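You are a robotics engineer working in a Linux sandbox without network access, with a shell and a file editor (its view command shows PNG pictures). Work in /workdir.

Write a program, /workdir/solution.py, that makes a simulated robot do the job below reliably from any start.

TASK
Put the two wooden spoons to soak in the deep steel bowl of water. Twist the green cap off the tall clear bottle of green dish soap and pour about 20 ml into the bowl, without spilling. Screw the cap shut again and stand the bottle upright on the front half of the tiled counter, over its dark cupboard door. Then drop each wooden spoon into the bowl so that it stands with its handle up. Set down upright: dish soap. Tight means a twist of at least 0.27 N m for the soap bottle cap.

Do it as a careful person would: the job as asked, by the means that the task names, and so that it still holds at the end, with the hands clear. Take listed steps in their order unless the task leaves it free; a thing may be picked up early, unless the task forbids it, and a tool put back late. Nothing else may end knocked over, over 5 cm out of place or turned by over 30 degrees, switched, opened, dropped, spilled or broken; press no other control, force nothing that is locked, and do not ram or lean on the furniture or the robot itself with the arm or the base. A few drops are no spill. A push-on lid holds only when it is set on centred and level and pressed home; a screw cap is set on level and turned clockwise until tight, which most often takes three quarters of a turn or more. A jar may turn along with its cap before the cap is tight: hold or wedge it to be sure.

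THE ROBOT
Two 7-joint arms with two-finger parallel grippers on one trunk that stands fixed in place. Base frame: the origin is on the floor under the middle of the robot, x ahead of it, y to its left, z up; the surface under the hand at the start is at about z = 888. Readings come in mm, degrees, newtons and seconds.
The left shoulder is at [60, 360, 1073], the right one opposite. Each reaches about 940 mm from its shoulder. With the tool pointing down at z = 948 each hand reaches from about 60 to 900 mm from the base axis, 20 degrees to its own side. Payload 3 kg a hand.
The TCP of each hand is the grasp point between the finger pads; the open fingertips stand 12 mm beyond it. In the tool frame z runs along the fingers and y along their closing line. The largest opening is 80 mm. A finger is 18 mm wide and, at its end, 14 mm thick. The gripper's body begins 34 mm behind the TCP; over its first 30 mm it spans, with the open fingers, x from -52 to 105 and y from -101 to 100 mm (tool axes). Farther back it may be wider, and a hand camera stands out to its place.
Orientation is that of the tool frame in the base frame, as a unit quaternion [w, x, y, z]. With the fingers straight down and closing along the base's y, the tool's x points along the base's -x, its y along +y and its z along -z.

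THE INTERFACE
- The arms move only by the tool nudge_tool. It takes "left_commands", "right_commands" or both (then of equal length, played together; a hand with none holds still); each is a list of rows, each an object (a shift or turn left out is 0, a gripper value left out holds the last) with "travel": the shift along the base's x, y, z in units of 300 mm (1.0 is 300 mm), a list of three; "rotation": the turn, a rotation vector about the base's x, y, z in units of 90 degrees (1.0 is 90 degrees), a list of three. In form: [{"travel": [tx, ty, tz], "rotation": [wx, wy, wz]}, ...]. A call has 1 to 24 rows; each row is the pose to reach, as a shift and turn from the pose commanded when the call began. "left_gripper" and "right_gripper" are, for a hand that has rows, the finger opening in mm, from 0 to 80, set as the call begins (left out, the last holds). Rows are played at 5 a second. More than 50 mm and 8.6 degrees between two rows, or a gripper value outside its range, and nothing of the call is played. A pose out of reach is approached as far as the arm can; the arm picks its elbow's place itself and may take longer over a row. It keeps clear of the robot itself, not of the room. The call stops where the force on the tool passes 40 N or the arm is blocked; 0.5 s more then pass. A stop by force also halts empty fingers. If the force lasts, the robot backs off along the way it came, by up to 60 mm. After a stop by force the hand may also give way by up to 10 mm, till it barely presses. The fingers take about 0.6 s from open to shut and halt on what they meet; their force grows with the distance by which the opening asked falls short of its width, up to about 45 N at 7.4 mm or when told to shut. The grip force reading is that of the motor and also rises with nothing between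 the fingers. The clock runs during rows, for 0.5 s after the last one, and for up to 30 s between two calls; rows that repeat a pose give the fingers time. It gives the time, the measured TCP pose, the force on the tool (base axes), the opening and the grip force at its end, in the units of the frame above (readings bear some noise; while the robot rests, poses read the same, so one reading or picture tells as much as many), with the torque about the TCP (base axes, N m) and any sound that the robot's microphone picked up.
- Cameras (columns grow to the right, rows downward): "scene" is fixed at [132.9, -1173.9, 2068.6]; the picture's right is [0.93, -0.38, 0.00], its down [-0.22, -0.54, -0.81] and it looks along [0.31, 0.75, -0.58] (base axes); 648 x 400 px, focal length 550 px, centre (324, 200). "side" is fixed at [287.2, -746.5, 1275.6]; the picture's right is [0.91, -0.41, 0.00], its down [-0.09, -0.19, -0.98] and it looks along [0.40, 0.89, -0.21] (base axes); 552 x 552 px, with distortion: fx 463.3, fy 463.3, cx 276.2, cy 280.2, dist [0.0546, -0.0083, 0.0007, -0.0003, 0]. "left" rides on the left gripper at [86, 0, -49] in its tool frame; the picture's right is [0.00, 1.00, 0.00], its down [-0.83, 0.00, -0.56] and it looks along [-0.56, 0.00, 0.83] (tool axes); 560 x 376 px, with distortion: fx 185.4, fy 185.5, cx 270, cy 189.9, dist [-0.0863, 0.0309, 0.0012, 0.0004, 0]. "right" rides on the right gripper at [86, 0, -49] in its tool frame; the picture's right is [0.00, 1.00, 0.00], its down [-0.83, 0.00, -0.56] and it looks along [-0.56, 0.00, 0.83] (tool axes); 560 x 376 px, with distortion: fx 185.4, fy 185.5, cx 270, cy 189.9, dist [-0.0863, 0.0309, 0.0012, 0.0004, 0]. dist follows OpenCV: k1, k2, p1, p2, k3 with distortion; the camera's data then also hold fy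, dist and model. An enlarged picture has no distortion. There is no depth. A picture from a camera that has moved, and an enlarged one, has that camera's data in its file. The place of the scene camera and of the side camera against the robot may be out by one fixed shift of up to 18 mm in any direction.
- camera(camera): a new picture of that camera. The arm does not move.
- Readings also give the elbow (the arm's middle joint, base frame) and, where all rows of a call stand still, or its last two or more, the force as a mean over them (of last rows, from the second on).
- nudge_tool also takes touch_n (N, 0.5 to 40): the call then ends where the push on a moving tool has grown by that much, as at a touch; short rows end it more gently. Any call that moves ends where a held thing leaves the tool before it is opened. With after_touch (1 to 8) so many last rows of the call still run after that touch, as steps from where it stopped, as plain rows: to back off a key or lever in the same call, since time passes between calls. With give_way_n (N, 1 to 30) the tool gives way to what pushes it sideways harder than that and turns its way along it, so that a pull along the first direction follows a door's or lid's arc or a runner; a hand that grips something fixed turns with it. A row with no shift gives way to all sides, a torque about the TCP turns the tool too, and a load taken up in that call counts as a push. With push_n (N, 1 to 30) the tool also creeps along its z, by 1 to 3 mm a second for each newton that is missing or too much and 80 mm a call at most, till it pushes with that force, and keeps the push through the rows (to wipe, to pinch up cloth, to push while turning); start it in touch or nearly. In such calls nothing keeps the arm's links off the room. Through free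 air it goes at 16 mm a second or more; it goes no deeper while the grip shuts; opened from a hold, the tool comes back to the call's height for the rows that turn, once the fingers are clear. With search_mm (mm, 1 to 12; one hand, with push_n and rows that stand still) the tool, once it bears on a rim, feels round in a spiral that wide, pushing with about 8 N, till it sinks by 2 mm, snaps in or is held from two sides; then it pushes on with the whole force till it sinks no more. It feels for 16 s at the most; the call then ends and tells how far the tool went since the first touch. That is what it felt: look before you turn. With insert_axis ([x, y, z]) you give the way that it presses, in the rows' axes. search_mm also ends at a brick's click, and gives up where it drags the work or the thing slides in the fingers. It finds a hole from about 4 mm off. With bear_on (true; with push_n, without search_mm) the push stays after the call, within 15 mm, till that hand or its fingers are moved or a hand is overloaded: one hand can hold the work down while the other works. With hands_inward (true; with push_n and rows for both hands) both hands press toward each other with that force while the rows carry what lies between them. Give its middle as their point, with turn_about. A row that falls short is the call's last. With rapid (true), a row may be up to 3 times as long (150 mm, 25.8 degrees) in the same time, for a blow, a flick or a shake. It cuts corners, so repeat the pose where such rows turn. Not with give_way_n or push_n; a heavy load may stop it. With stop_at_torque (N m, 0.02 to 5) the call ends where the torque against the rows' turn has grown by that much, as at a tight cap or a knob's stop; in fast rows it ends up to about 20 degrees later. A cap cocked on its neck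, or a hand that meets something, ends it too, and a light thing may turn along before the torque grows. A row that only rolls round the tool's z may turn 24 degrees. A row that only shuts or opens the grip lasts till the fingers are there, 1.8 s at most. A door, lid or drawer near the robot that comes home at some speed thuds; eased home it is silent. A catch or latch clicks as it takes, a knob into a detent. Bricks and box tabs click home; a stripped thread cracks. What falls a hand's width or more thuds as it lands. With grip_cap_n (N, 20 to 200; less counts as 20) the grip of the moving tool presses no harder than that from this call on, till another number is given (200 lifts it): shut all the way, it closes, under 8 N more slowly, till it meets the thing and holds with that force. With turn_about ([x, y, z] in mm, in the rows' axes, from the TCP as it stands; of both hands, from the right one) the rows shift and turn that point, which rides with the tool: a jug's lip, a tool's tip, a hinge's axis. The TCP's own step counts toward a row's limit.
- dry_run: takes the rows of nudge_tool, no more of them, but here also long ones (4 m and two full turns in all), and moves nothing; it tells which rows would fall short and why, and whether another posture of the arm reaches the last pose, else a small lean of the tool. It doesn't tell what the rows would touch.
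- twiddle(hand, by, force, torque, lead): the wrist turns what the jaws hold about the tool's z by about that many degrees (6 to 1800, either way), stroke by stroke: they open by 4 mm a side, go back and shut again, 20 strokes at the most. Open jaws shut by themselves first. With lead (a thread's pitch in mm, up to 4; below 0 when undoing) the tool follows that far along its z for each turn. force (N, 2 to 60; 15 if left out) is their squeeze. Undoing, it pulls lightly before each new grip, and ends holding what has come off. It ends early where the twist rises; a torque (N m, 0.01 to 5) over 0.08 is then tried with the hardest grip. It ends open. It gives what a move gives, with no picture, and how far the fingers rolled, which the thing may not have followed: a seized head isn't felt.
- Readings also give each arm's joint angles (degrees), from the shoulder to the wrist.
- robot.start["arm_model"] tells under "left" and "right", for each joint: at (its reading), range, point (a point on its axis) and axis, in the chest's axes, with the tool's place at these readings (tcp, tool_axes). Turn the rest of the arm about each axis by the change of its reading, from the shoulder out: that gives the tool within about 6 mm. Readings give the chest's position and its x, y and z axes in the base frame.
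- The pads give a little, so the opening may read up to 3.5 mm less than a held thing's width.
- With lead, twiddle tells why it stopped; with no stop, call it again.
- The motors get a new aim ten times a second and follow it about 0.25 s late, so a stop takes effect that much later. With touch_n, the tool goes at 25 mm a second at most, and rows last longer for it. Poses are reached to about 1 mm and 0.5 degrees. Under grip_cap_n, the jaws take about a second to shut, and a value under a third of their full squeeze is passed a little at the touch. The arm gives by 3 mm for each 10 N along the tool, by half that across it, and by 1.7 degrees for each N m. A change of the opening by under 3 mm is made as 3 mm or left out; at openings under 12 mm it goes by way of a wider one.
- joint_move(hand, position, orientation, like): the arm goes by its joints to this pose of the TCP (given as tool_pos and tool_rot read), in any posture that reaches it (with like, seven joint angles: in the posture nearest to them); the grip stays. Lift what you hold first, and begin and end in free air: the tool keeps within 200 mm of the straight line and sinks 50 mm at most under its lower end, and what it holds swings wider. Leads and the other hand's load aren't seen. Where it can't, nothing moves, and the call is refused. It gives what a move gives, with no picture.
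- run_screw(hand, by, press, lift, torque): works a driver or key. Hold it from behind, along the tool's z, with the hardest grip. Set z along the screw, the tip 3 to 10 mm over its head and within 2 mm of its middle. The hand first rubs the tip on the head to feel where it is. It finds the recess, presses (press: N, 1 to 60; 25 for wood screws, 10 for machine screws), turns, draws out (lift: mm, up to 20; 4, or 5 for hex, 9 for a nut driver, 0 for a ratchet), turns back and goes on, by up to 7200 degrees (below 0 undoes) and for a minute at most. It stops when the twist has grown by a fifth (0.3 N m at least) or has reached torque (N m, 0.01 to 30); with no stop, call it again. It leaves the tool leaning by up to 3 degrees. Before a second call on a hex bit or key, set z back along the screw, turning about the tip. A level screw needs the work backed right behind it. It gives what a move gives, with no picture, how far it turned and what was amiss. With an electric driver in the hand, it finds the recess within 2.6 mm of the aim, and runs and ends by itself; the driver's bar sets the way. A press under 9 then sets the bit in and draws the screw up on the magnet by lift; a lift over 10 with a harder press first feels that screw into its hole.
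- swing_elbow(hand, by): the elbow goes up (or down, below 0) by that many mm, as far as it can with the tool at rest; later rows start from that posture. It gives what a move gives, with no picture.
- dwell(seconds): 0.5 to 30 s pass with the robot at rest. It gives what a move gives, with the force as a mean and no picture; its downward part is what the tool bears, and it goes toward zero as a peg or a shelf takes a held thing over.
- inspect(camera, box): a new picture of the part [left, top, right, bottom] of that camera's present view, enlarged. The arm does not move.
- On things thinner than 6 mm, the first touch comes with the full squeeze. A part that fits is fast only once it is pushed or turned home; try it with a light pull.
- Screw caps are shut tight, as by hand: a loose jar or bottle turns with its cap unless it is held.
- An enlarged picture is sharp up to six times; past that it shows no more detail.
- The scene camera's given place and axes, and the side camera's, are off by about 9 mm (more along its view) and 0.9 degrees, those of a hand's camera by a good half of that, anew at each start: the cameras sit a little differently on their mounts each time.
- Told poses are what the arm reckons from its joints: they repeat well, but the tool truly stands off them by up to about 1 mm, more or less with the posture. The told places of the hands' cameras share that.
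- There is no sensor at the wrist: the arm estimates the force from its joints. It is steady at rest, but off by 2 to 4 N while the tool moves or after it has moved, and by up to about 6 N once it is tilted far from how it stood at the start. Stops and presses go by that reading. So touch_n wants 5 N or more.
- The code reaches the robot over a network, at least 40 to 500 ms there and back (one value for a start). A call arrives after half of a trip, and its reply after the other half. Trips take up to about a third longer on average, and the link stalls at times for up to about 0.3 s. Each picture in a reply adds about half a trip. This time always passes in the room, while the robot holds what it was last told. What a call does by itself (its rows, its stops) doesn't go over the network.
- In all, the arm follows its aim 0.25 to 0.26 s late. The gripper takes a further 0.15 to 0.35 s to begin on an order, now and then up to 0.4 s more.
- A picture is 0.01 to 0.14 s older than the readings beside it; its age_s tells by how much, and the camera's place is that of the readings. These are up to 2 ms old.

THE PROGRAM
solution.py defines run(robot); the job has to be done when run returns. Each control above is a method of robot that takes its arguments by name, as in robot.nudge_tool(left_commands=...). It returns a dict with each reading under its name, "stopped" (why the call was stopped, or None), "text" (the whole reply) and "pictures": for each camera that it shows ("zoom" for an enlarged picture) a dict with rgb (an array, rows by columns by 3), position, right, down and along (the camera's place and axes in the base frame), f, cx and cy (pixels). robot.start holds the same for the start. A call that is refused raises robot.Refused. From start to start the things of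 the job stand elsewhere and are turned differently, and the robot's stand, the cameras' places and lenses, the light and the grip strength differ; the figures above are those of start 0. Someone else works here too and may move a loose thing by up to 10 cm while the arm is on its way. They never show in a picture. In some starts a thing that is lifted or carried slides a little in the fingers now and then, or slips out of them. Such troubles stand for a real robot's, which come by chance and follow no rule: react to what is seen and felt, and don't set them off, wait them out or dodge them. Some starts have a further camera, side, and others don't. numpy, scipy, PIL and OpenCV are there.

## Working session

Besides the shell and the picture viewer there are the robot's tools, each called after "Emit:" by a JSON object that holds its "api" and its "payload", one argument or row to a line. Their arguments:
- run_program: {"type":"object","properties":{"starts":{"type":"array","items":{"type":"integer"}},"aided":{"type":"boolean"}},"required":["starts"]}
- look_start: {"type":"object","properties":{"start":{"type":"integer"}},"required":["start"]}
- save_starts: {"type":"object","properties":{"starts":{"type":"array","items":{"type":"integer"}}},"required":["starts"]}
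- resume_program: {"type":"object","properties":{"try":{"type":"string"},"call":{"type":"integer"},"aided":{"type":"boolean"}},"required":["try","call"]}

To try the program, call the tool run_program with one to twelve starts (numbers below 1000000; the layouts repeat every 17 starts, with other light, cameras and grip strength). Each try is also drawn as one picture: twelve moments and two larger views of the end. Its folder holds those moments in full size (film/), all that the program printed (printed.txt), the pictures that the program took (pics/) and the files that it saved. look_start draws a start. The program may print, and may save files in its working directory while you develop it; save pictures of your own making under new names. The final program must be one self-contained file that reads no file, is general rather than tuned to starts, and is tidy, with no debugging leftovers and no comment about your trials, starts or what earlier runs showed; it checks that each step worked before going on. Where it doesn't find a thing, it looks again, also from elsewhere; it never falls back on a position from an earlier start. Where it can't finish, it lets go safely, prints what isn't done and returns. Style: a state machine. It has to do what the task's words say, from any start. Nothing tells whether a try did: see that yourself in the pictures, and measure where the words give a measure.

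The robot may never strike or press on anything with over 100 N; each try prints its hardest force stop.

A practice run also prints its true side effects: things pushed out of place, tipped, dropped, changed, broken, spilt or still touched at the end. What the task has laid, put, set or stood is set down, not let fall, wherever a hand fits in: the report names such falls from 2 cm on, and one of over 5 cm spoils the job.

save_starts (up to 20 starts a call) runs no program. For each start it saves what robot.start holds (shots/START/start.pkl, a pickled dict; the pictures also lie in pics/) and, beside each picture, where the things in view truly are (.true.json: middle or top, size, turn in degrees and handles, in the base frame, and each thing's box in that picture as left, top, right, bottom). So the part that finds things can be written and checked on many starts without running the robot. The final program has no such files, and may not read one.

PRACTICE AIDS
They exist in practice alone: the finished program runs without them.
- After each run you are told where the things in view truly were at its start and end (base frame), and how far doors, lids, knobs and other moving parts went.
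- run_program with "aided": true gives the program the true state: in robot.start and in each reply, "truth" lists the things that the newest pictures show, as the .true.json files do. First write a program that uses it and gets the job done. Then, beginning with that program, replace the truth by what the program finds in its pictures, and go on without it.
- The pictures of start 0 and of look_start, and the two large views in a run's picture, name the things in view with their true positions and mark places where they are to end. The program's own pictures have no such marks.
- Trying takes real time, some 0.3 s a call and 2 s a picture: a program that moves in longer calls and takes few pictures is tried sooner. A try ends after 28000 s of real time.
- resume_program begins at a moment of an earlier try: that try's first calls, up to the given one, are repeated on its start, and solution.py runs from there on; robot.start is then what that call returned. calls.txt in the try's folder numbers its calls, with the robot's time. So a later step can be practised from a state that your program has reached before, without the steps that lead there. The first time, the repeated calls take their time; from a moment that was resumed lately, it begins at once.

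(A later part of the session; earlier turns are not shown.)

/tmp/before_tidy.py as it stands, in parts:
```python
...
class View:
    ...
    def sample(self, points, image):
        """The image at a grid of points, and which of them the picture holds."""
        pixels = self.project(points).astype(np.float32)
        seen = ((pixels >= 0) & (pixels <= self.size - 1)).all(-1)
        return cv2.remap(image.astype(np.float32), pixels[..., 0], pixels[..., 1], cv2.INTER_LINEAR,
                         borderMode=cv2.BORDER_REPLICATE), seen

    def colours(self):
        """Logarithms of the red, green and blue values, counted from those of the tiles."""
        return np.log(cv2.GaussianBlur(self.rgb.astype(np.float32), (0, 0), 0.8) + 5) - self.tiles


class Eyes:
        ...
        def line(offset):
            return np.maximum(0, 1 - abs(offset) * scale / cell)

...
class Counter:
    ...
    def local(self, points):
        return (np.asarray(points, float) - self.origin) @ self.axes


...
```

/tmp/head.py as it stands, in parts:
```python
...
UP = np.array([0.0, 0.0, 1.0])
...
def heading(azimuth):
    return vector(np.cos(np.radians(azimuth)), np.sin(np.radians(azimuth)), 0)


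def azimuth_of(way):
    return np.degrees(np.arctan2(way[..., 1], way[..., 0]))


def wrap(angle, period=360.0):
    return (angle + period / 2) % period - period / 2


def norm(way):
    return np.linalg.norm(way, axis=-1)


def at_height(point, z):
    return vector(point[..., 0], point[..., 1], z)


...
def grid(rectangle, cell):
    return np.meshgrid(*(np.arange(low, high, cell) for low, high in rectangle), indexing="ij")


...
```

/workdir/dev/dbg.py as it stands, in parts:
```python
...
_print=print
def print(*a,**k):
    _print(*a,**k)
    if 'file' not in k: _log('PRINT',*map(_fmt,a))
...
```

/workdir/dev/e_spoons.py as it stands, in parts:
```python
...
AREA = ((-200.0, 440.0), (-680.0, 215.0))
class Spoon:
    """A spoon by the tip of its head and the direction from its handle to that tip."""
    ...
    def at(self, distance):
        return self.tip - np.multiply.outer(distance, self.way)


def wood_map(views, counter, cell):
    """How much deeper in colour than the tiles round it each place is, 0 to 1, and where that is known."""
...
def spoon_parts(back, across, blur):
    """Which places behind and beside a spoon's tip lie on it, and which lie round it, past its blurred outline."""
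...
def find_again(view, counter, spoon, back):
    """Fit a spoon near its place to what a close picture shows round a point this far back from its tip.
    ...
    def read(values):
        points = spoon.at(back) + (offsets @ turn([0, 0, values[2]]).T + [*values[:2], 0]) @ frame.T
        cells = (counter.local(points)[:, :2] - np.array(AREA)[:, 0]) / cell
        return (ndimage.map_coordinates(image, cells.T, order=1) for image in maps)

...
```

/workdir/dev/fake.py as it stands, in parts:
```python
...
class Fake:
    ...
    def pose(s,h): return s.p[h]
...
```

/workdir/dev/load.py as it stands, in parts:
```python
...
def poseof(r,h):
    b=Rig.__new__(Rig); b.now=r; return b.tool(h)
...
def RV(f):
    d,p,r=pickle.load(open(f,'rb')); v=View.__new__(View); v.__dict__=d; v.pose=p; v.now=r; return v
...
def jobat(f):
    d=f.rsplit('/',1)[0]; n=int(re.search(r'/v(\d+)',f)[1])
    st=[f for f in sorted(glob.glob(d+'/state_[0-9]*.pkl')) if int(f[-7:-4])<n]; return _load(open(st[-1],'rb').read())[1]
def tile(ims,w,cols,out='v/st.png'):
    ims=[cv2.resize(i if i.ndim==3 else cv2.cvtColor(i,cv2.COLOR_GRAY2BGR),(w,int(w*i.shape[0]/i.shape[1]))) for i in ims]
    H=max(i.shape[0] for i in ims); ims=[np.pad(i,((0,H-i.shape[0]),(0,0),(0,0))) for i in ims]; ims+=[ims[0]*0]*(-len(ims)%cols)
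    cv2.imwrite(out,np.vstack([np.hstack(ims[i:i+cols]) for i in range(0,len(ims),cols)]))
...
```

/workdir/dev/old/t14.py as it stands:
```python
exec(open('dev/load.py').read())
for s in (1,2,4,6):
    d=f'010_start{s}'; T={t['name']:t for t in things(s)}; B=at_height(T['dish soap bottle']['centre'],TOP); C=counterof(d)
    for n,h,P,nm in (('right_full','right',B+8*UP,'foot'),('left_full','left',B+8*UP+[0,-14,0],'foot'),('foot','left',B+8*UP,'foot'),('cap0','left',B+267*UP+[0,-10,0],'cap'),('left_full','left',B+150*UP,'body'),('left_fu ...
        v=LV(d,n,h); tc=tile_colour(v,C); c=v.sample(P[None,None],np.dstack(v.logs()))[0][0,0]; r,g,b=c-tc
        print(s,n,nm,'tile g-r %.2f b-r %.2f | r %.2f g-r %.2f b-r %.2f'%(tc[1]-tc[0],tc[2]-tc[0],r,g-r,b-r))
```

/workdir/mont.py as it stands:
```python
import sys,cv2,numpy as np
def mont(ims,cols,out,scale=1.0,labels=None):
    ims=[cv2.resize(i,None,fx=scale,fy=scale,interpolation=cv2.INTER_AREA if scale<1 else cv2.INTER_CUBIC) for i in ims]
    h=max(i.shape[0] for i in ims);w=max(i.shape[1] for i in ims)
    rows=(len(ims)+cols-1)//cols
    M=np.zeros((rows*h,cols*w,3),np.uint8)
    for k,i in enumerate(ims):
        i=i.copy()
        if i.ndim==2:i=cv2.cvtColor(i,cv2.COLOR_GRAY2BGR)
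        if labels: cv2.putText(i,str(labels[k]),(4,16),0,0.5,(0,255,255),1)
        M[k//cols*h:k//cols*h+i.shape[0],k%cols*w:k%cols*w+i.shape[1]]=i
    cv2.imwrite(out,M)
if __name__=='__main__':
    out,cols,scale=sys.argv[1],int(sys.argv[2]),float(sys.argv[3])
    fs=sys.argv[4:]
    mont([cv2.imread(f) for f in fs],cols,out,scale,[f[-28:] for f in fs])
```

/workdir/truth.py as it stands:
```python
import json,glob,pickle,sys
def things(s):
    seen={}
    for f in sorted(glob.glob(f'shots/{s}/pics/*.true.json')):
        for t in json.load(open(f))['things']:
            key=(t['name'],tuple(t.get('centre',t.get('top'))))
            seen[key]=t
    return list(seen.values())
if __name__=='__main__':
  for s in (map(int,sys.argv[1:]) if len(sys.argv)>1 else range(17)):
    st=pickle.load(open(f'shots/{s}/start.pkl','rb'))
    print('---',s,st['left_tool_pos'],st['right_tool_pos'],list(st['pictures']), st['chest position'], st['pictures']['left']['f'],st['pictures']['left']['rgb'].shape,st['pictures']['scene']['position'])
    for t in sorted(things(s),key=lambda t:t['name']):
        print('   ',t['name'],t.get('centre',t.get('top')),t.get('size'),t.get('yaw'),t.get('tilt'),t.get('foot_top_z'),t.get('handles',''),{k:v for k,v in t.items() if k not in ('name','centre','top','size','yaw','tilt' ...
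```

Emit:
{"api": "resume_program", "payload": {
  "try": "051_start370008",
  "call": 180,
  "aided": true
}}

```text
start 370008: the program ran to its end; ended at 406 s after 1 calls; force stops 0; side effects: wooden spoon is still touched; picture: runs/053_start370008/film.png
truly, at the start (base frame, mm): dish soap bottle middle [681.0, 251.0, 1019.0], turned 175.0 degrees; mixer bowl middle [788.0, -137.0, 835.0], turned -90.0 degrees; tiled counter top [680.0, 250.0, 888.0], turned -90.0 degrees; wooden spoon middle [596.0, -235.0, 896.0], turned 103.0 degrees; wooden spoon middle [826.0, 122.0, 896.0], turned 1.0 degrees; soap bottle cap middle [681.0, 251.0, 1148.0], turned 175.0 degrees
truly, at the end (base frame, mm): dish soap bottle middle [659.0, 306.0, 1019.0], turned 80.0 degrees; mixer bowl middle [785.0, -138.0, 835.0], turned -88.0 degrees; tiled counter top [680.0, 250.0, 888.0], turned -90.0 degrees; wooden spoon middle [808.0, -75.0, 889.0], turned -121.0 degrees; wooden spoon middle [913.0, 127.0, 950.0], turned 0.0 degrees; hand sink hot tap middle [929.0, -59.0, 947.0], turned to 0.0 degrees (shut 0.0, open 90.0); hand gel bottle middle [994.0, 264.0, 980.0], turned -50.0 degrees; almond milk bottle middle [907.0, 368.0, 1000.0], turned -90.0 degrees; soap bottle cap middle [659.0, 306.0, 1148.0], turned 128.0 degrees; bottle cap middle [907.0, 368.0, 1118.0], turned -90.0 degrees; hand sink cold tap middle [929.0, -163.0, 947.0], turned to 0.0 degrees (shut 0.0, open 90.0); hand soap bottle middle [1060.0, 328.0, 1008.0], turned 170.0 degrees; bottle brush middle [1059.0, 397.0, 1052.0], turned -90.0 degrees; small jar middle [1060.0, 398.0, 953.0], turned -90.0 degrees; hand soap pump middle [1059.0, 323.0, 1157.0], slid to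 -0.0 (shut 0.0, open 13.0)
truly, parts that move: hand sink cold tap turns from 0 (shut) to 90 (open) degrees: 0 at the start, 0 to 0 on the way, 0 at the end; hand sink hot tap turns from 0 (shut) to 90 (open) degrees: 0 at the start, 0 to 0 on the way, 0 at the end; hand soap pump slides from 0 (shut) to 13 (open) mm: -0 at the start, -0 to -0 on the way, -0 at the end; microwave timer dial turns from 0 (shut) to 300 (open) degrees: 0 at the start, 0 to 0 on the way, 0 at the end
left [ 801.3  126.2  958.6 -179.9  -29.9] [  17.2   36.3    0.5   92.6  -22.1   23.9 -144.3] 11.1
right [ 329.8 -449.7 1299.6    0.2   -0.1] [ -8.2 -45.4  -5.6 124.3  -3.9 101.  -13.1] 50.2
dish soap bottle [659.0, 306.0, 1019.0] 80.0 0
wooden spoon [808.0, -75.0, 889.0] -121.0 58
wooden spoon [913.0, 127.0, 950.0] 0.0 1
soap bottle cap [659.0, 306.0, 1148.0] 128.0 0
hand soap bottle [1060.0, 328.0, 1008.0] 170.0 0
```

Emit:
{"api": "resume_program", "payload": {
  "try": "051_start370008",
  "call": 181,
  "aided": true
}}

```text
start 370008: the program ran to its end; ended at 411 s after 1 calls; force stops 0; side effects: dish soap tipped; wooden spoon is still touched; picture: runs/054_start370008/film.png
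truly, at the start (base frame, mm): dish soap bottle middle [681.0, 251.0, 1019.0], turned 175.0 degrees; mixer bowl middle [788.0, -137.0, 835.0], turned -90.0 degrees; tiled counter top [680.0, 250.0, 888.0], turned -90.0 degrees; wooden spoon middle [596.0, -235.0, 896.0], turned 103.0 degrees; wooden spoon middle [826.0, 122.0, 896.0], turned 1.0 degrees; soap bottle cap middle [681.0, 251.0, 1148.0], turned 175.0 degrees
truly, at the end (base frame, mm): dish soap bottle middle [322.0, 416.0, 49.0], turned -140.0 degrees; mixer bowl middle [785.0, -138.0, 835.0], turned -88.0 degrees; tiled counter top [680.0, 250.0, 888.0], turned -90.0 degrees; wooden spoon middle [808.0, -75.0, 889.0], turned -121.0 degrees; wooden spoon middle [610.0, 183.0, 950.0], turned 69.0 degrees; hand sink hot tap middle [929.0, -59.0, 947.0], turned to 0.0 degrees (shut 0.0, open 90.0); hand sink cold tap middle [929.0, -163.0, 947.0], turned to 0.0 degrees (shut 0.0, open 90.0); almond milk bottle middle [907.0, 368.0, 1000.0], turned -90.0 degrees
truly, parts that move: hand sink hot tap turns from 0 (shut) to 90 (open) degrees: 0 at the start, 0 to 0 on the way, 0 at the end; hand sink cold tap turns from 0 (shut) to 90 (open) degrees: 0 at the start, 0 to 0 on the way, 0 at the end; hand soap pump slides from 0 (shut) to 13 (open) mm: -0 at the start, -0 to -0 on the way, -0 at the end
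left [ 568.8   79.3  959.5 -110.9  -30.2] [ 47.8  18.4 -12.  112.3 -28.9  61.8 -58.3] 11.3
right [ 329.7 -449.6 1299.7    0.1   -0.1] [ -8.3 -45.4  -5.6 124.3  -3.9 101.  -13.1] 50.2
dish soap bottle [448.0, 412.0, 770.0] 129.0 176
wooden spoon [808.0, -75.0, 889.0] -121.0 58
wooden spoon [610.0, 183.0, 950.0] 69.0 1
```

```bash
cd /workdir && cat dev/c_view.py dev/e_spoons.py; python3 - <<'E'
exec(open('dev/load.py').read())
tile([cv2.imread(f) for f in ['runs/051_start370008/pics/209_zoom.png','runs/051_start370008/pics/211_zoom.png']+sorted(glob.glob('runs/052_start370008/pics/2[01]*_zoom.png'))[3:5]],500,4)
print(sorted(glob.glob('runs/052_start370008/pics/2[01]*_zoom.png')))
E
```

```text
# ---------------------------------------------------------------- pictures

class View:
    """A picture with its camera model."""

    def __init__(self, picture, shift=0.0, tiles=np.zeros(3)):
        self.rgb, self.tiles = np.asarray(picture["rgb"]), tiles
        self.size = np.array(self.rgb.shape[1::-1])
        self.eye = np.array(picture["position"], float) + shift
        self.axes = np.array([picture["right"], picture["down"], picture["along"]], float)
        self.lens = np.array([[picture["f"], 0, picture["cx"]],
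                              [0, picture.get("fy", picture["f"]), picture["cy"]], [0, 0, 1]], float)
        self.dist = np.array(picture.get("dist", np.zeros(5)), float)

    def project(self, points):
        local = (np.asarray(points, float) - self.eye) @ self.axes.T
        flat = np.clip(local[..., :2] / np.maximum(local[..., 2:], 1e-3), -6, 6)
        x, y = flat[..., 0], flat[..., 1]
        k1, k2, p1, p2, k3 = self.dist
        r2 = x * x + y * y
        gain = 1 + r2 * (k1 + r2 * (k2 + r2 * k3))
        bent = np.stack([x * gain + 2 * p1 * x * y + p2 * (r2 + 2 * x * x),
                         y * gain + 2 * p2 * x * y + p1 * (r2 + 2 * y * y)], -1)
        return bent * self.lens.diagonal()[:2] + self.lens[:2, 2]

    def sample(self, points, image):
        """The image at a grid of points, and which of them the picture holds."""
        pixels = self.project(points).astype(np.float32)
        seen = ((pixels >= 0) & (pixels <= self.size - 1)).all(-1)
        return cv2.remap(image.astype(np.float32), pixels[..., 0], pixels[..., 1], cv2.INTER_LINEAR,
                         borderMode=cv2.BORDER_REPLICATE), seen

    def colours(self):
        """Logarithms of the red, green and blue values, counted from those of the tiles."""
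        return np.log(cv2.GaussianBlur(self.rgb.astype(np.float32), (0, 0), 0.8) + 5) - self.tiles


class Eyes:
    """The two hand cameras, with their true mounts and the tiles' colour in each."""

    def __init__(self, rig):
        self.rig = rig
        self.mount = {hand: np.zeros(3) for hand in HANDS}
        self.tiles = {hand: np.zeros(3) for hand in HANDS}
        self.lens = {hand: View(rig.now["pictures"][hand]) for hand in HANDS}
        self.facing = {hand: self.lens[hand].axes @ rig.tool(hand)[1] for hand in HANDS}

    def view(self, hand, picture):
        return View(picture, self.rig.tool(hand)[1] @ self.mount[hand], self.tiles[hand])

    def whole(self, hand):
        return self.view(hand, self.rig.call("camera", camera=hand)["pictures"][hand])

    def zoom(self, hand, points):
        """An enlarged picture that holds the points."""
        lens, (point, axes) = self.lens[hand], self.rig.tool(hand)
        lens.eye, lens.axes = point + axes @ (CAMERA_AT + self.mount[hand]), self.facing[hand] @ axes.T
        pixels = lens.project(points)
        low = np.clip(pixels.min(0), 0, lens.size - 20)
        high = np.clip(pixels.max(0), low + 20, lens.size)
        box = [int(edge) for edge in (*low, *high)]
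        return self.view(hand, self.rig.call("inspect", camera=hand, box=box)["pictures"]["zoom"])

    def calibrate(self, hand):
        """Find the camera's mount by a look at the fingers. Returns whether that worked."""
        self.mount[hand] = np.zeros(3)
        point, axes = self.rig.tool(hand)
        box = point + corners(np.array([9, 0, 4]), [0, 30, 28]) @ axes.T
        self.rig.grip(hand, 0)
        self.rig.wait(0.5)
        shut = self.zoom(hand, box)
        self.rig.grip(hand, 80)
        self.rig.wait(0.5)
        self.mount[hand], match = find_mount(shut, self.zoom(hand, box), (point, axes))
        return match > 0.55


def find_mount(shut, opened, tool):
    """How far a hand camera sits from its told place (tool axes), by the outline of the shut fingers."""
    face, tip, pad, back, length, cell = 9.0, 12.0, 8.1, 12.8, 15.2, 0.2
    z, y = grid(((-30, 36), (-34, 34)), cell)
    plane = tool[0] + vector(face, y, z) @ tool[1].T
    slopes = [np.gradient(cv2.GaussianBlur(view.sample(plane, view.colours()[..., 1])[0], (0, 0), 1.5))
              for view in (shut, opened)]
    across, ends, sides = (np.tanh(slope / 0.1) for slope in (
        slopes[0][1], abs(slopes[0][0]) - abs(slopes[1][0]), abs(slopes[0][1]) - abs(slopes[1][1])))
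    best = (-np.inf,)
    for scale in np.arange(0.78, 1.3, 0.005):
        dz, dy = (axis / scale for axis in grid(((-22, 2), (-18, 18)), cell))
        beside = (dz < -1) & (dz > 1 - length)

        def line(offset):
            return np.maximum(0, 1 - abs(offset) * scale / cell)

        marks = ((-across, line(dy + pad) * beside), (across, line(dy - pad) * beside),
                 (sides, line(abs(dy) - back) * beside), (ends, line(dz) * (abs(dy) < back)))
        left, right, backs, tips = (cv2.matchTemplate(image, (mark / mark.sum()).astype(np.float32), cv2.TM_CCORR)
                                    for image, mark in marks)
        match = (2 * np.minimum(left, right) + backs + tips) / 4    # the dark pads show against any background
        i, j = np.unravel_index(np.argmax(match), match.shape)
        if match[i, j] > best[0]:
            best = (match[i, j], scale, y[i, j] + 18, z[i, j] + 22)
    match, scale, y_tip, z_tip = best
    seen = np.array([face, y_tip, z_tip]) - CAMERA_AT
    return np.array([face, 0, tip]) - seen / scale - CAMERA_AT, float(match)


# ---------------------------------------------------------------- finding the spoons

SPOON, HEAD, HEAD_WIDTH, HANDLE = 299.0, 78.0, 48.0, 12.0    # length, head's length, widths
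AREA = ((-200.0, 440.0), (-680.0, 215.0))


class Spoon:
    """A spoon by the tip of its head and the direction from its handle to that tip."""

    def __init__(self, tip, way, match=1.0):
        self.tip, self.way, self.match = tip, way, match

    def at(self, distance):
        return self.tip - np.multiply.outer(distance, self.way)


def wood_map(views, counter, cell):
    """How much deeper in colour than the tiles round it each place is, 0 to 1, and where that is known."""
    def blur(image, width):
        small = cv2.resize(image.astype(np.float32), None, fx=0.25, fy=0.25, interpolation=cv2.INTER_AREA)
        return cv2.resize(cv2.GaussianBlur(small, (0, 0), width / cell / 4), image.shape[::-1])

    x, y = grid(AREA, cell)
    points, total, weights = counter.place(x, y, 7.0), 0.0, 1e-6
    for view in views:
        colour, seen = view.sample(points, view.colours())
        red, green, blue = np.moveaxis(colour, -1, 0)
        depth = red - blue
        plain = seen & (depth > -0.13) & (depth < 0.4) & (red > -0.8) & (abs(red - green - 0.4 * depth) < 0.07)
        plain &= ~ndimage.binary_dilation((depth > 0.4) & ~inside(x, y, SINK), iterations=int(5 / cell))
        ground = 0.0
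        for _ in range(4):
            ground = blur(plain * np.clip(depth, ground - 0.05, ground + 0.04), 25) / (blur(plain, 25) + 0.02)
        reach = np.linalg.norm(points - view.eye, axis=-1)
        weight = plain * (view.lens[0, 0] * (view.eye[2] - TOP) / reach ** 2) ** 2
        total, weights = total + weight * np.clip((depth - ground) / 0.12, 0, 1), weights + weight
    known = (weights > 1e-3) & inside(x, y, TILES, -15)
    return (total / weights * known).astype(np.float32), known.astype(np.float32)


def spoon_parts(back, across, blur):
    """Which places behind and beside a spoon's tip lie on it, and which lie round it, past its blurred outline."""
    def body(margin):
        head = np.hypot((back - HEAD / 2) / (HEAD / 2 + margin), across / (HEAD_WIDTH / 2 + margin)) < 1
        return head | ((back > HEAD / 2) & (back < SPOON + margin) & (abs(across) < HANDLE / 2 + margin))

    return body(0), body(blur + 11) & ~body(blur)


def spoon_patterns(back, across):
    """Weights for head and handle: positive on them, negative round them."""
    on, beside = spoon_parts(back, across, 6)
    return np.array([(on & part) / (on & part).sum() - (beside & part) / (beside & part).sum()
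                     for part in (back < HEAD, back >= HEAD)], np.float32)


def find_spoons(views, counter, count):
    """Up to count spoons that lie on the counter, the clearest first."""
    fine, coarse, pad = 1.25, 2.5, 68
    wood, corner = wood_map(views, counter, fine)[0], np.array(AREA)[:, 0]
    wood *= ~inside(*grid(AREA, fine), SINK, 35)
    back, across = grid(((-15, SPOON + 15), (-40, 40.1)), fine)
    patterns = spoon_patterns(back, across)
    used = patterns.any(0)
    back, across, patterns = back[used], across[used], patterns[:, used]
    dx, dy = grid([(-pad * coarse, pad * coarse + 1)] * 2, coarse)

    def cells(x, y, yaw):
        offsets = np.outer(SPOON / 2 - back, heading(yaw)) + np.outer(across, heading(yaw + 90))
        return ((offsets[:, :2] + [x, y] - corner) / fine).T

    def matches(pose):
        return patterns @ ndimage.map_coordinates(wood, cells(*pose), order=1)

    spoons = []
    for _ in range(count):
        small, best = np.pad(cv2.GaussianBlur(wood, (0, 0), 1.0)[::2, ::2], pad), (-1.0,)
        for yaw in range(0, 360, 3):
            c, s, _ = heading(yaw)
            head, handle = (cv2.matchTemplate(small, pattern, cv2.TM_CCORR)
                            for pattern in spoon_patterns(SPOON / 2 - dx * c - dy * s, dy * c - dx * s))
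            match = np.maximum(head, 0) * np.maximum(handle, 0)
            index = np.unravel_index(np.argmax(match), match.shape)
            best = max(best, (match[index], *(corner + np.array(index) * coarse), yaw))
        pose = polish(lambda pose: -matches(pose).sum(), best[1:], [3, 3, 1.5]).x
        if matches(pose).min() < 0.33:
            break
        way = heading(pose[2] + counter.yaw)
        spoons.append(Spoon(counter.place(*pose[:2], HANDLE / 2) + way * SPOON / 2, way, matches(pose).min()))
        taken = np.zeros(wood.shape, np.uint8)
        covered = np.clip(cells(*pose).T[patterns.max(0) > 0].round(), 0, np.array(wood.shape) - 1)
        taken[tuple(covered.astype(int).T)] = 1
        wood = wood * (cv2.dilate(taken, np.ones((9, 9))) == 0)
    return spoons


def find_again(view, counter, spoon, back):
    """Fit a spoon near its place to what a close picture shows round a point this far back from its tip.

    It slides along its length only if that point is near the handle's end.
    """
    cell, frame = 1.25, turn([0, 0, azimuth_of(spoon.way)])
    near = norm(counter.place(*grid(AREA, cell)) - spoon.at(back)) < 115
    maps = [image * near for image in wood_map([view], counter, cell)]
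    along, across = np.meshgrid(np.arange(-15, SPOON + 15, 3.0), np.arange(-38, 38.1, 2.0))
    on, beside = spoon_parts(along, across, 2)
    offsets, on = vector(back - along, across, 0)[on | beside], on[on | beside]

    def read(values):
        points = spoon.at(back) + (offsets @ turn([0, 0, values[2]]).T + [*values[:2], 0]) @ frame.T
        cells = (counter.local(points)[:, :2] - np.array(AREA)[:, 0]) / cell
        return (ndimage.map_coordinates(image, cells.T, order=1) for image in maps)

    def mismatch(values):
        wood, known = read(values)
        slide = abs(values[0]) / (2500 if back > 200 else 100)
        return (0.5 * wood[~on].sum() - (wood - 0.4 * known)[on].sum()) / on.sum() + slide

    guesses = zip(*choices(np.arange(-48, 49, 8), np.arange(-16, 17, 4), (-5, 0, 5)))
    fit = polish(mismatch, min(guesses, key=mismatch), 2).x
    (wood, known), way = read(fit), heading(azimuth_of(spoon.way) + fit[2])
    match = wood[on].sum() / (known[on].sum() + 10) - wood[~on].sum() / (known[~on].sum() + 10)
    return Spoon(spoon.at(back) + frame @ [*fit[:2], 0] + back * way, way, match)
['runs/052_start370008/pics/200_zoom.png', 'runs/052_start370008/pics/201_zoom.png', 'runs/052_start370008/pics/202_zoom.png', 'runs/052_start370008/pics/208_zoom.png', 'runs/052_start370008/pics/210_zoom.png']
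```

View /workdir/v/st.png

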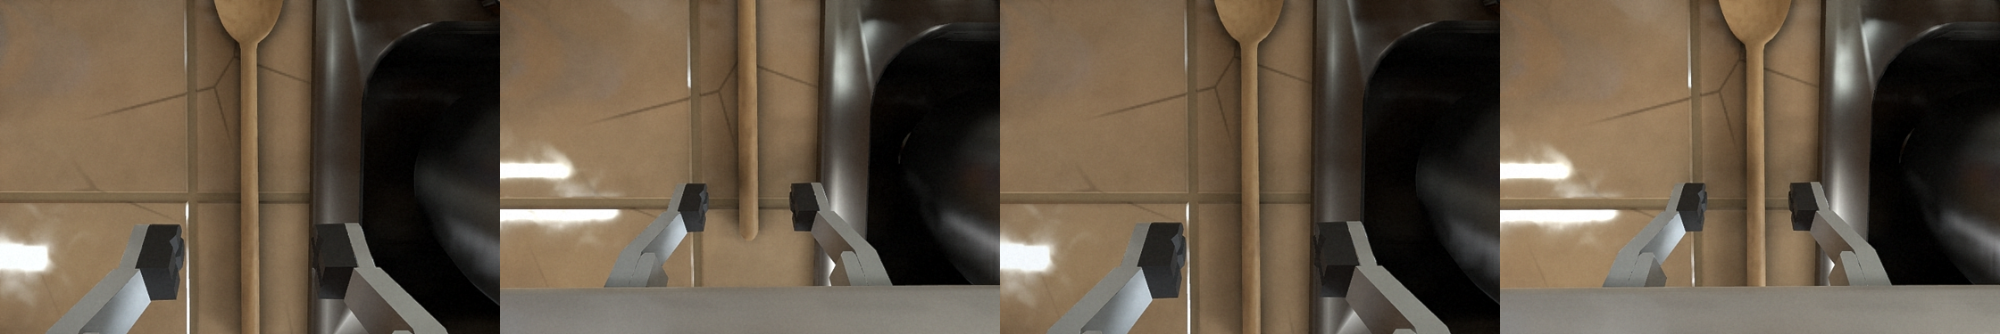

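```bash
cd /workdir && ls runs/*/v*look_at_spoon*.pkl | wc -l; ls runs/*/v*look_at_spoon*.pkl | cut -d/ -f2 | cut -d_ -f1 | uniq -c | tr '\n' ' '; ls runs | cut -d_ -f1 | uniq -c | tail -22 | tr '\n' ' '; cat dev/t14.py; df -h /workdir | tail -1
```

```text
417
     46 027      50 030       2 031      78 032       4 033      88 034      31 046      63 047      49 049       6 052       1 033      12 034      12 035       1 036      12 037       1 038       1 039       1 040       1 042       1 043       1 044       1 045       4 046       8 047      12 048       6 049      12 050      12 051       1 052       1 053       1 054       3 final exec(open('dev/load.py').read())
import os
if not os.path.exists('/tmp/stand.pkl'):
    D=[]
    for d in sorted(glob.glob('runs/03[0234]*')):
        log=open(d+'/log.txt').read().split('\n'); drops=1 if '033' in d else 0; state=''
        for l in log:
            if l.startswith('====='):
                if state=='soak_spoon' and 'survey' in l: drops+=1
                state=l.split()[1]
            m=re.match(r'\d+ (v\d+_r_sink_view)',l)
            if m and state=='survey' and '032_start1024' not in d and '032_start1031' not in d:
                f=f'{d}/{m[1]}.pkl'; v=RV(f); j=jobat(f); b,_=find_bowl(v,j.counter); D.append((f,b.centre,turn_of(b.axes)[:2],drops))
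    pickle.dump(D,open('/tmp/stand.pkl','wb'))
D=pickle.load(open('/tmp/stand.pkl','rb'))
def find2(view,bowl,inner,outer,gap,mix):
    spoons = leaning_spoon(bowl, *choices(np.arange(0, 360, 2), np.arange(-48, 9, 8), np.arange(-40, 41, 5)))
    distances = np.arange(110, SPOON - 5, 6)
    points = spoons.tip[:, None] - distances[:, None] * spoons.way[:, None]
    red,green,blue=np.moveaxis(view.colours(),-1,0); sight=points-view.eye
    aside = np.cross(sight / norm(sight)[..., None], spoons.way[:, None])
    lengths = 6 * norm(aside)
    aside /= norm(aside)[..., None]
    S=lambda o: view.sample(points+o*aside,red-blue)[0]
    on=np.minimum(S(-inner),S(inner)); l,r=S(-outer),S(outer)
    contrast=(1-mix)*np.clip((on-np.maximum(l,r))/0.08,0,1)+mix*np.clip((on-np.minimum(l,r))/0.08,0,1)*(on>0.05)
    depth = (bowl.centre - points) @ bowl.axes[:, 2]
    through_rim = points + sight * (depth / (sight @ bowl.axes[:, 2]))[..., None]
    lengths *= (depth <= 0) | (norm(through_rim - bowl.centre) < RIM_RADIUS - 5)
    out=[]
    for _ in range(3):
        matches = ((contrast - 0.4) * lengths).sum(1) / 100
        best = np.argmax(matches); out.append(matches[best])
        normal = np.cross(spoons.tip[best] - view.eye, spoons.way[best])
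        contrast = np.where(abs(sight @ normal) / norm(normal) > gap,contrast,0.3)
    return out
for P in eval(sys.argv[1]):
    T,F=[],[]
    for f,c,t,n in D[::int(sys.argv[2])]:
        m=find2(RV(f),Bowl(c,t),*P)
        if n: T.append((round(m[n-1],2),f[5:24]))
        F.append((round(m[n],2),f[5:24]))
    _print(P,len(T),len(F),'\n  true',[f'{a:.2f} {b}' for a,b in sorted(T)[:9]],'\n  false',[f'{a:.2f} {b}' for a,b in sorted(F)[-5:]],flush=True)
/dev/vda        252G  9.6G   72G  12% /
```

```bash
cd /workdir && cat > dev/t16.py <<'E'
exec(open('dev/load.py').read())
D=[]
for f in sorted(glob.glob('runs/*/v*look_at_spoon*.pkl')):
    try:
        j=jobat(f); st=j.step; v=RV(f)
    except Exception as e:
        _print(f,e); continue
    tr=[t for t in v.now.get('truth',[]) if t['name']=='wooden spoon']
    D.append(dict(f=f,counter=(j.counter.origin[0],j.counter.origin[1],j.counter.yaw),tip=st['spoon'].tip,way=st['spoon'].way,back=float(st['back']),flip=int(st['flip']),rake=float(st['rake']),state=st['state'],z=v.pose[2],truth=[(t['centre'],t['yaw']) for t in tr]))
pickle.dump(D,open('/tmp/looks.pkl','wb'))
import collections
_print(len(D),sum(bool(d['truth']) for d in D))
for k,n in sorted(collections.Counter((d['state'],d['back'],d['flip'],d['rake']) for d in D).items()): _print(k,n)
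E
python3 dev/t16.py
```

```text
417 417
('nudge_spoon', 39.0, 1, 22.0) 2
('nudge_spoon', 110.0, -1, 22.0) 2
('nudge_spoon', 205.0, 1, 22.0) 18
('nudge_spoon', 230.0, 1, 22.0) 6
('shift_spoon', 100.0, -1, 0.0) 24
('shift_spoon', 100.0, -1, 30.0) 2
('shift_spoon', 100.0, 1, -45.0) 6
('shift_spoon', 100.0, 1, -30.0) 20
('shift_spoon', 100.0, 1, -15.0) 2
('shift_spoon', 100.0, 1, 0.0) 6
('shift_spoon', 135.0, -1, -15.0) 2
('shift_spoon', 135.0, -1, 0.0) 6
('shift_spoon', 135.0, -1, 15.0) 2
('shift_spoon', 135.0, -1, 45.0) 4
('shift_spoon', 180.0, -1, 0.0) 4
('shift_spoon', 180.0, -1, 15.0) 4
('shift_spoon', 180.0, -1, 30.0) 12
('shift_spoon', 230.0, -1, -15.0) 2
('shift_spoon', 230.0, -1, 0.0) 2
('shift_spoon', 230.0, -1, 15.0) 7
('shift_spoon', 230.0, 1, 0.0) 10
('shift_spoon', 230.0, 1, 15.0) 2
('shift_spoon', 270.0, -1, 0.0) 10
('shift_spoon', 270.0, 1, 15.0) 10
('soak_spoon', 205.0, -1, 0.0) 14
('soak_spoon', 205.0, -1, 22.0) 8
('soak_spoon', 205.0, 1, 0.0) 14
('soak_spoon', 205.0, 1, 12.0) 19
('soak_spoon', 230.0, -1, 0.0) 18
('soak_spoon', 230.0, 1, 0.0) 4
('soak_spoon', 230.0, 1, 12.0) 12
('soak_spoon', 250.0, -1, 0.0) 3
('soak_spoon', 250.0, -1, 12.0) 8
('soak_spoon', 250.0, -1, 22.0) 2
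('soak_spoon', 250.0, 1, 0.0) 19
('soak_spoon', 250.0, 1, 12.0) 6
('soak_spoon', 270.0, -1, 0.0) 2
('soak_spoon', 270.0, -1, 12.0) 71
('soak_spoon', 270.0, -1, 22.0) 32
('soak_spoon', 270.0, 1, -15.0) 8
('soak_spoon', 270.0, 1, 0.0) 4
('soak_spoon', 270.0, 1, 12.0) 8
```

```bash
cd /workdir && cat > dev/t17.py <<'E'
exec(open('dev/load.py').read())
D=pickle.load(open('/tmp/looks.pkl','rb')); out=[]
for d in D:
    v=RV(d['f']); C=Counter(*d['counter']); sp=Spoon(d['tip'],d['way']); back=d['back']
    tr=min([Spoon(at_height(np.array(c),894)+heading(y)*149.5,heading(y)) for c,y in d['truth']],key=lambda s:norm(s.at(back)-sp.at(back)),default=None)
    f=find_again(v,C,sp,back)
    wood,known=wood_map([v],C,1.25)
    al,ac=grid(((-140,440),(-40,40.1)),2.0); p=f.at(al)+ac[...,None]*np.cross(UP,f.way)
    cells=np.moveaxis((C.local(p)[...,:2]-np.array(AREA)[:,0])/1.25,-1,0)
    w,k=(ndimage.map_coordinates(i,cells,order=1) for i in (wood,known))
    rgb,seen=v.sample(p,v.rgb)
    out.append(dict(d,w=w.astype(np.float16),k=k.astype(np.float16),rgb=(rgb*seen[...,None]).astype(np.uint8),match=f.match,slide_f=(f.tip-sp.tip)@sp.way,slide_t=(tr.tip-f.tip)@f.way,side_t=(tr.at(back)-f.at(back))@np.cross(UP,f.way),yaw_t=wrap(azimuth_of(tr.way)-azimuth_of(f.way)),eye=(f.tip-v.eye)@f.way))
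pickle.dump(out,open('/tmp/looks2.pkl','wb'))
E
time python3 dev/t17.py; cat > dev/t18.py <<'E'
exec(open('dev/load.py').read())
D=pickle.load(open('/tmp/looks2.pkl','rb'))
G=[d for d in D if abs(d['side_t'])<6 and abs(d['yaw_t'])<8]
_print(len(G),'slide_t',np.percentile([d['slide_t'] for d in G],[0,1,5,50,95,99,100]))
seen=set(); ims=[]
for d in G:
    key=(d['back'],d['flip'],d['rake'],d['z']>960)
    if key in seen or d['z']>960: continue
    seen.add(key)
    m=np.stack([d['w'].astype(np.float32)*255]*2+[np.maximum(d['w'],1-d['k']*0.999).astype(np.float32)*0+(1-d['k'].astype(np.float32))*120+d['w'].astype(np.float32)*255],-1).clip(0,255).astype(np.uint8)
    im=np.hstack([d['rgb'][...,::-1],m]); im=cv2.resize(im,None,fx=1.2,fy=1.2)
    y=int((d['back']+140)/2*1.2); cv2.line(im,(0,y),(8,y),(0,255,0),2)
    cv2.putText(im,'%d %d %d'%key[:3],(2,12),0,0.4,(255,255,255)); ims.append(im)
tile(ims,ims[0].shape[1],16)
E
python3 dev/t18.py
```

```text
397 slide_t [-73.  -19.2  -7.   -0.    8.6  46.   59.7]
real	3m6.741s
user	2m58.128s
sys	0m11.081s
```

View /workdir/v/st.png

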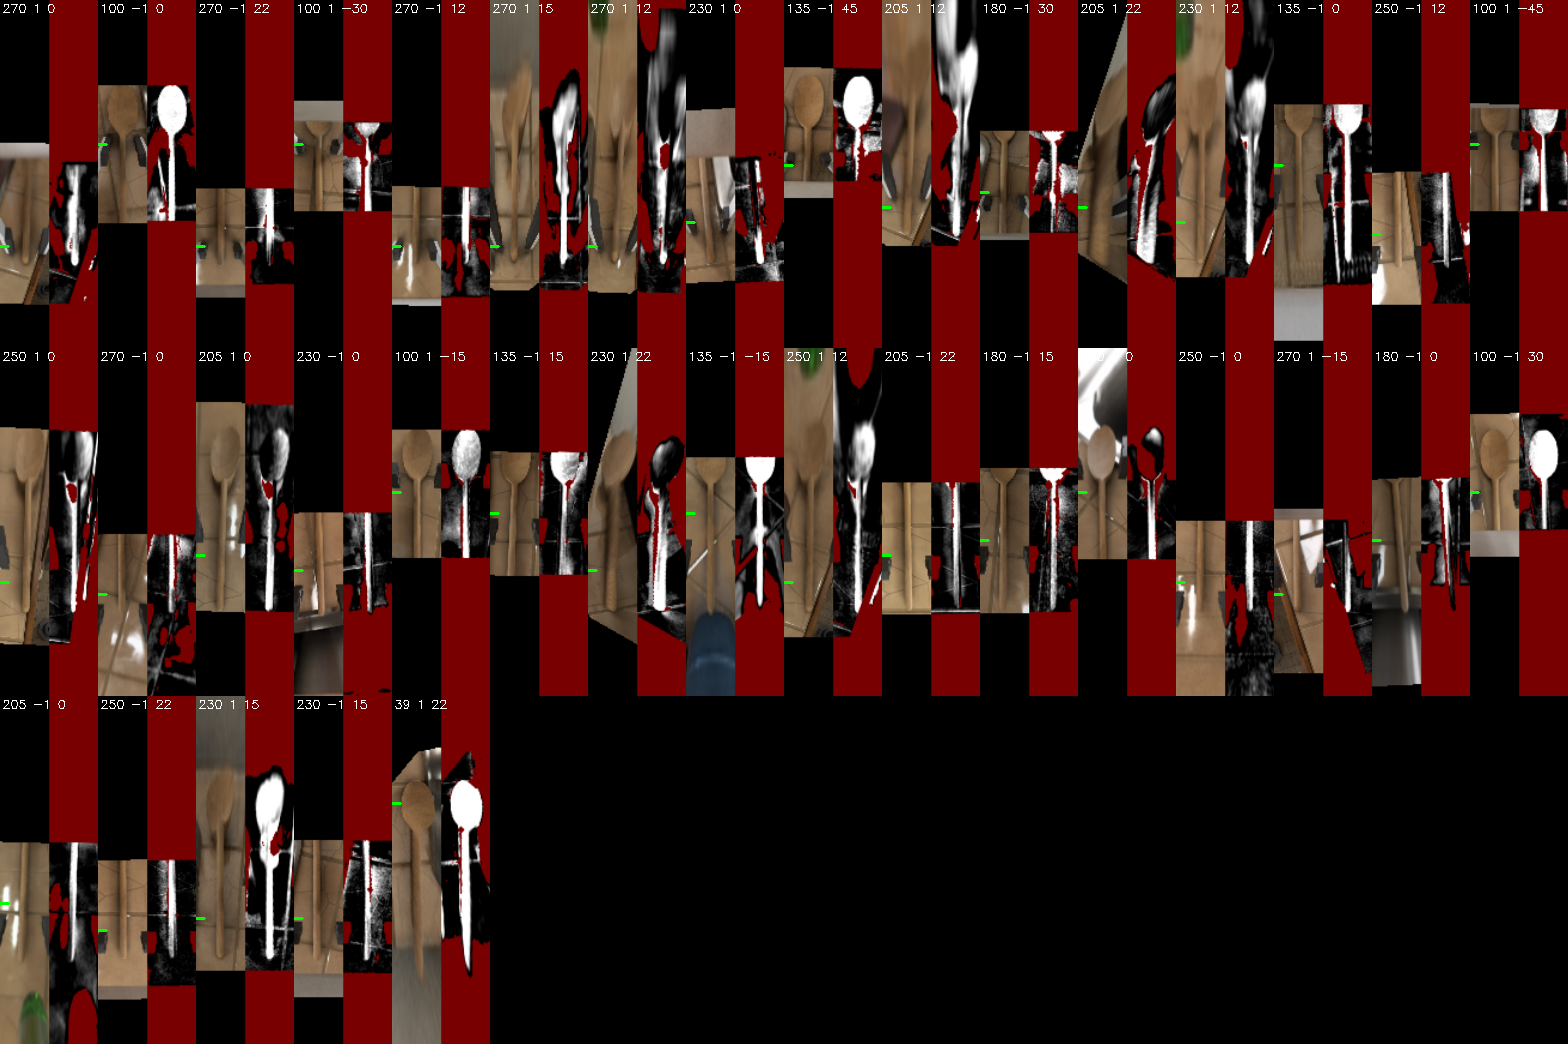

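```bash
cd /workdir && cat > dev/t19.py <<'E'
exec(open('dev/load.py').read())
D=pickle.load(open('/tmp/looks2.pkl','rb'))
G=[d for d in D if abs(d['side_t'])<6 and abs(d['yaw_t'])<8]
for d in G:
    if abs(d['slide_t'])>14: _print(d['f'][5:],d['state'],d['back'],d['flip'],d['rake'],'z %.0f m %.2f fit %.0f true %.0f'%(d['z'],d['match'],d['slide_f'],d['slide_t']))
al,ac=grid(((-140,440),(-40,40.1)),2.0)
S=np.arange(-120,121,4)
def run(R,pen,wb,lev,blur):
    parts=[spoon_parts(al+s,ac,blur) for s in S]; ON=np.array([p[0].ravel() for p in parts],np.float32); BE=np.array([p[1].ravel() for p in parts],np.float32); n=ON[len(S)//2].sum()
    res={}
    for d in G:
        near=np.hypot(al-d['back'],ac)<R
        w,k=(d[x].astype(np.float32)*near for x in 'wk'); w,k=w.ravel(),k.ravel()
        mm=(wb*BE@w-ON@(w-lev*k))/n      # spoon slid by S toward its head
        t=d['slide_t']; close=d['z']<960
        for off in (0,-90,-60,-35,35,60,90):   # expected = true + off
            if off and not 95<d['back']+off+t<275 : continue
            e=t+off; s=S[np.argmin(mm+pen*abs(S-e))]-e
            res.setdefault((close,abs(off)),[]).append((abs(s)>20,d['f'][5:30],d['back'],d['flip'],d['rake'],off,round(s)))
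    return res
if __name__=='__main__':
  for P in eval(sys.argv[1]):
    r=run(*P); _print(P,' '.join('%s%d %d/%d'%('c' if c else 'h',o,sum(x[0]!=(o>0) for x in v),len(v)) for (c,o),v in sorted(r.items())),flush=True)
    if len(sys.argv)>2:
        for (c,o),v in sorted(r.items()): _print(c,o,[x[1:] for x in v if x[0]!=(o>0)][:12])
E
python3 dev/t19.py "[(R,pen,0.5,0.4,2) for R in (115,150,200,300) for pen in (0,1/8000,1/2500,1/1200)]"
```

```text
027_start5/v057_r_look_at_spoon.pkl soak_spoon 205.0 1 12.0 z 903 m 0.60 fit -49 true 47
030_start6/v177_r_look_at_spoon.pkl soak_spoon 205.0 1 0.0 z 927 m 0.56 fit -54 true 60
032_start1025/v122_r_look_at_spoon.pkl soak_spoon 205.0 1 12.0 z 928 m 0.69 fit -30 true 33
032_start1025/v139_r_look_at_spoon.pkl soak_spoon 205.0 1 12.0 z 928 m 0.68 fit -40 true 42
032_start1025/v157_r_look_at_spoon.pkl soak_spoon 205.0 1 12.0 z 928 m 0.67 fit -40 true 42
032_start1026/v185_r_look_at_spoon.pkl soak_spoon 205.0 1 0.0 z 927 m 0.62 fit -37 true 52
032_start1029/v143_r_look_at_spoon.pkl soak_spoon 270.0 -1 12.0 z 928 m 0.39 fit 48 true 35
034_start1035/v122_r_look_at_spoon.pkl soak_spoon 250.0 -1 12.0 z 928 m 0.55 fit 7 true -73
046_start31014/v243_r_look_at_spoon.pkl soak_spoon 205.0 1 0.0 z 926 m 0.76 fit -46 true 46
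046_start31014/v247_r_look_at_spoon.pkl soak_spoon 205.0 1 0.0 z 927 m 0.77 fit -46 true 46
046_start52009/v243_r_look_at_spoon.pkl soak_spoon 205.0 1 0.0 z 927 m 0.53 fit -50 true 59
047_start1036/v154_r_look_at_spoon.pkl soak_spoon 270.0 -1 12.0 z 928 m 0.60 fit 50 true 27
047_start1036/v156_r_look_at_spoon.pkl soak_spoon 270.0 -1 12.0 z 1014 m 0.59 fit 50 true 27
047_start31014/v191_r_look_at_spoon.pkl soak_spoon 205.0 -1 0.0 z 927 m 0.49 fit 50 true -47
047_start31014/v195_r_look_at_spoon.pkl soak_spoon 205.0 -1 0.0 z 926 m 0.63 fit 71 true -68
047_start31014/v221_r_look_at_spoon.pkl soak_spoon 205.0 -1 0.0 z 927 m 0.53 fit 15 true -14
047_start31014/v225_r_look_at_spoon.pkl soak_spoon 205.0 -1 0.0 z 925 m 0.52 fit 16 true -15
047_start52009/v202_r_look_at_spoon.pkl soak_spoon 205.0 -1 0.0 z 927 m 0.53 fit 48 true -48
052_start370008/v150_r_look_at_spoon.pkl soak_spoon 270.0 -1 12.0 z 928 m 0.58 fit 18 true -18
(115, 0, 0.5, 0.4, 2) h0 22/209 h35 15/293 h60 7/257 h90 5/209 c0 37/188 c35 6/255 c60 15/219 c90 7/188
(115, 0.000125, 0.5, 0.4, 2) h0 11/209 h35 37/293 h60 26/257 h90 15/209 c0 19/188 c35 31/255 c60 33/219 c90 19/188
(115, 0.0004, 0.5, 0.4, 2) h0 2/209 h35 53/293 h60 36/257 h90 21/209 c0 6/188 c35 68/255 c60 63/219 c90 44/188
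(115, 0.0008333333333333334, 0.5, 0.4, 2) h0 0/209 h35 158/293 h60 148/257 h90 97/209 c0 1/188 c35 171/255 c60 146/219 c90 117/188
(150, 0, 0.5, 0.4, 2) h0 25/209 h35 26/293 h60 8/257 h90 1/209 c0 51/188 c35 18/255 c60 18/219 c90 10/188
(150, 0.000125, 0.5, 0.4, 2) h0 18/209 h35 36/293 h60 17/257 h90 3/209 c0 41/188 c35 31/255 c60 27/219 c90 16/188
(150, 0.0004, 0.5, 0.4, 2) h0 8/209 h35 52/293 h60 25/257 h90 6/209 c0 25/188 c35 64/255 c60 45/219 c90 37/188
(150, 0.0008333333333333334, 0.5, 0.4, 2) h0 1/209 h35 145/293 h60 104/257 h90 49/209 c0 11/188 c35 160/255 c60 124/219 c90 99/188
(200, 0, 0.5, 0.4, 2) h0 21/209 h35 22/293 h60 3/257 h90 0/209 c0 61/188 c35 25/255 c60 19/219 c90 15/188
(200, 0.000125, 0.5, 0.4, 2) h0 16/209 h35 30/293 h60 9/257 h90 2/209 c0 52/188 c35 35/255 c60 30/219 c90 18/188
(200, 0.0004, 0.5, 0.4, 2) h0 12/209 h35 43/293 h60 16/257 h90 4/209 c0 40/188 c35 66/255 c60 44/219 c90 40/188
(200, 0.0008333333333333334, 0.5, 0.4, 2) h0 4/209 h35 122/293 h60 90/257 h90 45/209 c0 31/188 c35 156/255 c60 123/219 c90 95/188
(300, 0, 0.5, 0.4, 2) h0 19/209 h35 17/293 h60 4/257 h90 2/209 c0 47/188 c35 11/255 c60 13/219 c90 16/188
(300, 0.000125, 0.5, 0.4, 2) h0 13/209 h35 26/293 h60 10/257 h90 5/209 c0 40/188 c35 20/255 c60 28/219 c90 23/188
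(300, 0.0004, 0.5, 0.4, 2) h0 8/209 h35 41/293 h60 18/257 h90 7/209 c0 29/188 c35 49/255 c60 43/219 c90 38/188
(300, 0.0008333333333333334, 0.5, 0.4, 2) h0 2/209 h35 117/293 h60 94/257 h90 47/209 c0 22/188 c35 139/255 c60 112/219 c90 92/188
```

```bash
cd /workdir && cat > dev/t20.py <<'E'
exec(open('dev/load.py').read())
D=pickle.load(open('/tmp/looks2.pkl','rb')); out=[]
for d in D:
    if abs(d['side_t'])>6 or abs(d['yaw_t'])>8 or d['state']=='nudge_spoon': continue
    v=RV(d['f']); C=Counter(*d['counter']); sp=Spoon(d['tip'],d['way']); back=d['back']
    f=find_again(v,C,sp,back); f=Spoon(f.tip+d['slide_t']*f.way,f.way)
    al,ac=grid(((-120,420),(-24,24.1)),0.5); al,ac=al[::2],ac[::2]; p=f.at(al)+ac[...,None]*np.cross(UP,f.way)
    col,seen=v.sample(p,v.colours())
    t,ax=poseof(v.now,d['f'].split('/')[-1][5]=='l' and 'left' or 'right')
    out.append(dict({k:x for k,x in d.items() if k not in('w','k','rgb')},col=col.astype(np.float16),seen=seen,sight=((p[:,48]-v.eye)@ax).astype(np.float32),eye3=v.eye,tip=f.tip,way=f.way))
pickle.dump(out,open('/tmp/looks3.pkl','wb'))
E
time python3 dev/t20.py; cat > dev/t21.py <<'E'
exec(open('dev/load.py').read())
D=pickle.load(open('/tmp/looks3.pkl','rb'))
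seen=set(); ims=[]
for d in D:
    key=(d['back'],d['flip'],d['rake'])
    if key in seen or d['z']>960: continue
    seen.add(key); col=d['col'].astype(np.float32)
    g=norm(ndimage.gaussian_filter(col,(2,1.2,0),order=(0,1,0)))*2*d['seen']
    im=np.hstack([(np.clip(128+col[...,::-1]*200,0,255)*d['seen'][...,None]).astype(np.uint8),np.repeat(np.clip(g*1500,0,255).astype(np.uint8)[...,None],3,2)])[60:]
    im=cv2.resize(im,None,fx=0.6,fy=0.9,interpolation=cv2.INTER_AREA)
    for s in (d['back'],78,299): y=int((s+60)*0.9); cv2.line(im,(0,y),(8,y),(0,255,0) if s==d['back'] else (0,0,255),2)
    cv2.putText(im,'%d %d %d'%key[:3],(2,12),0,0.4,(255,255,255)); ims.append(im)
tile(ims,ims[0].shape[1],14)
E
python3 dev/t21.py
```

```text
real	2m21.322s
user	2m10.561s
sys	0m12.046s
```

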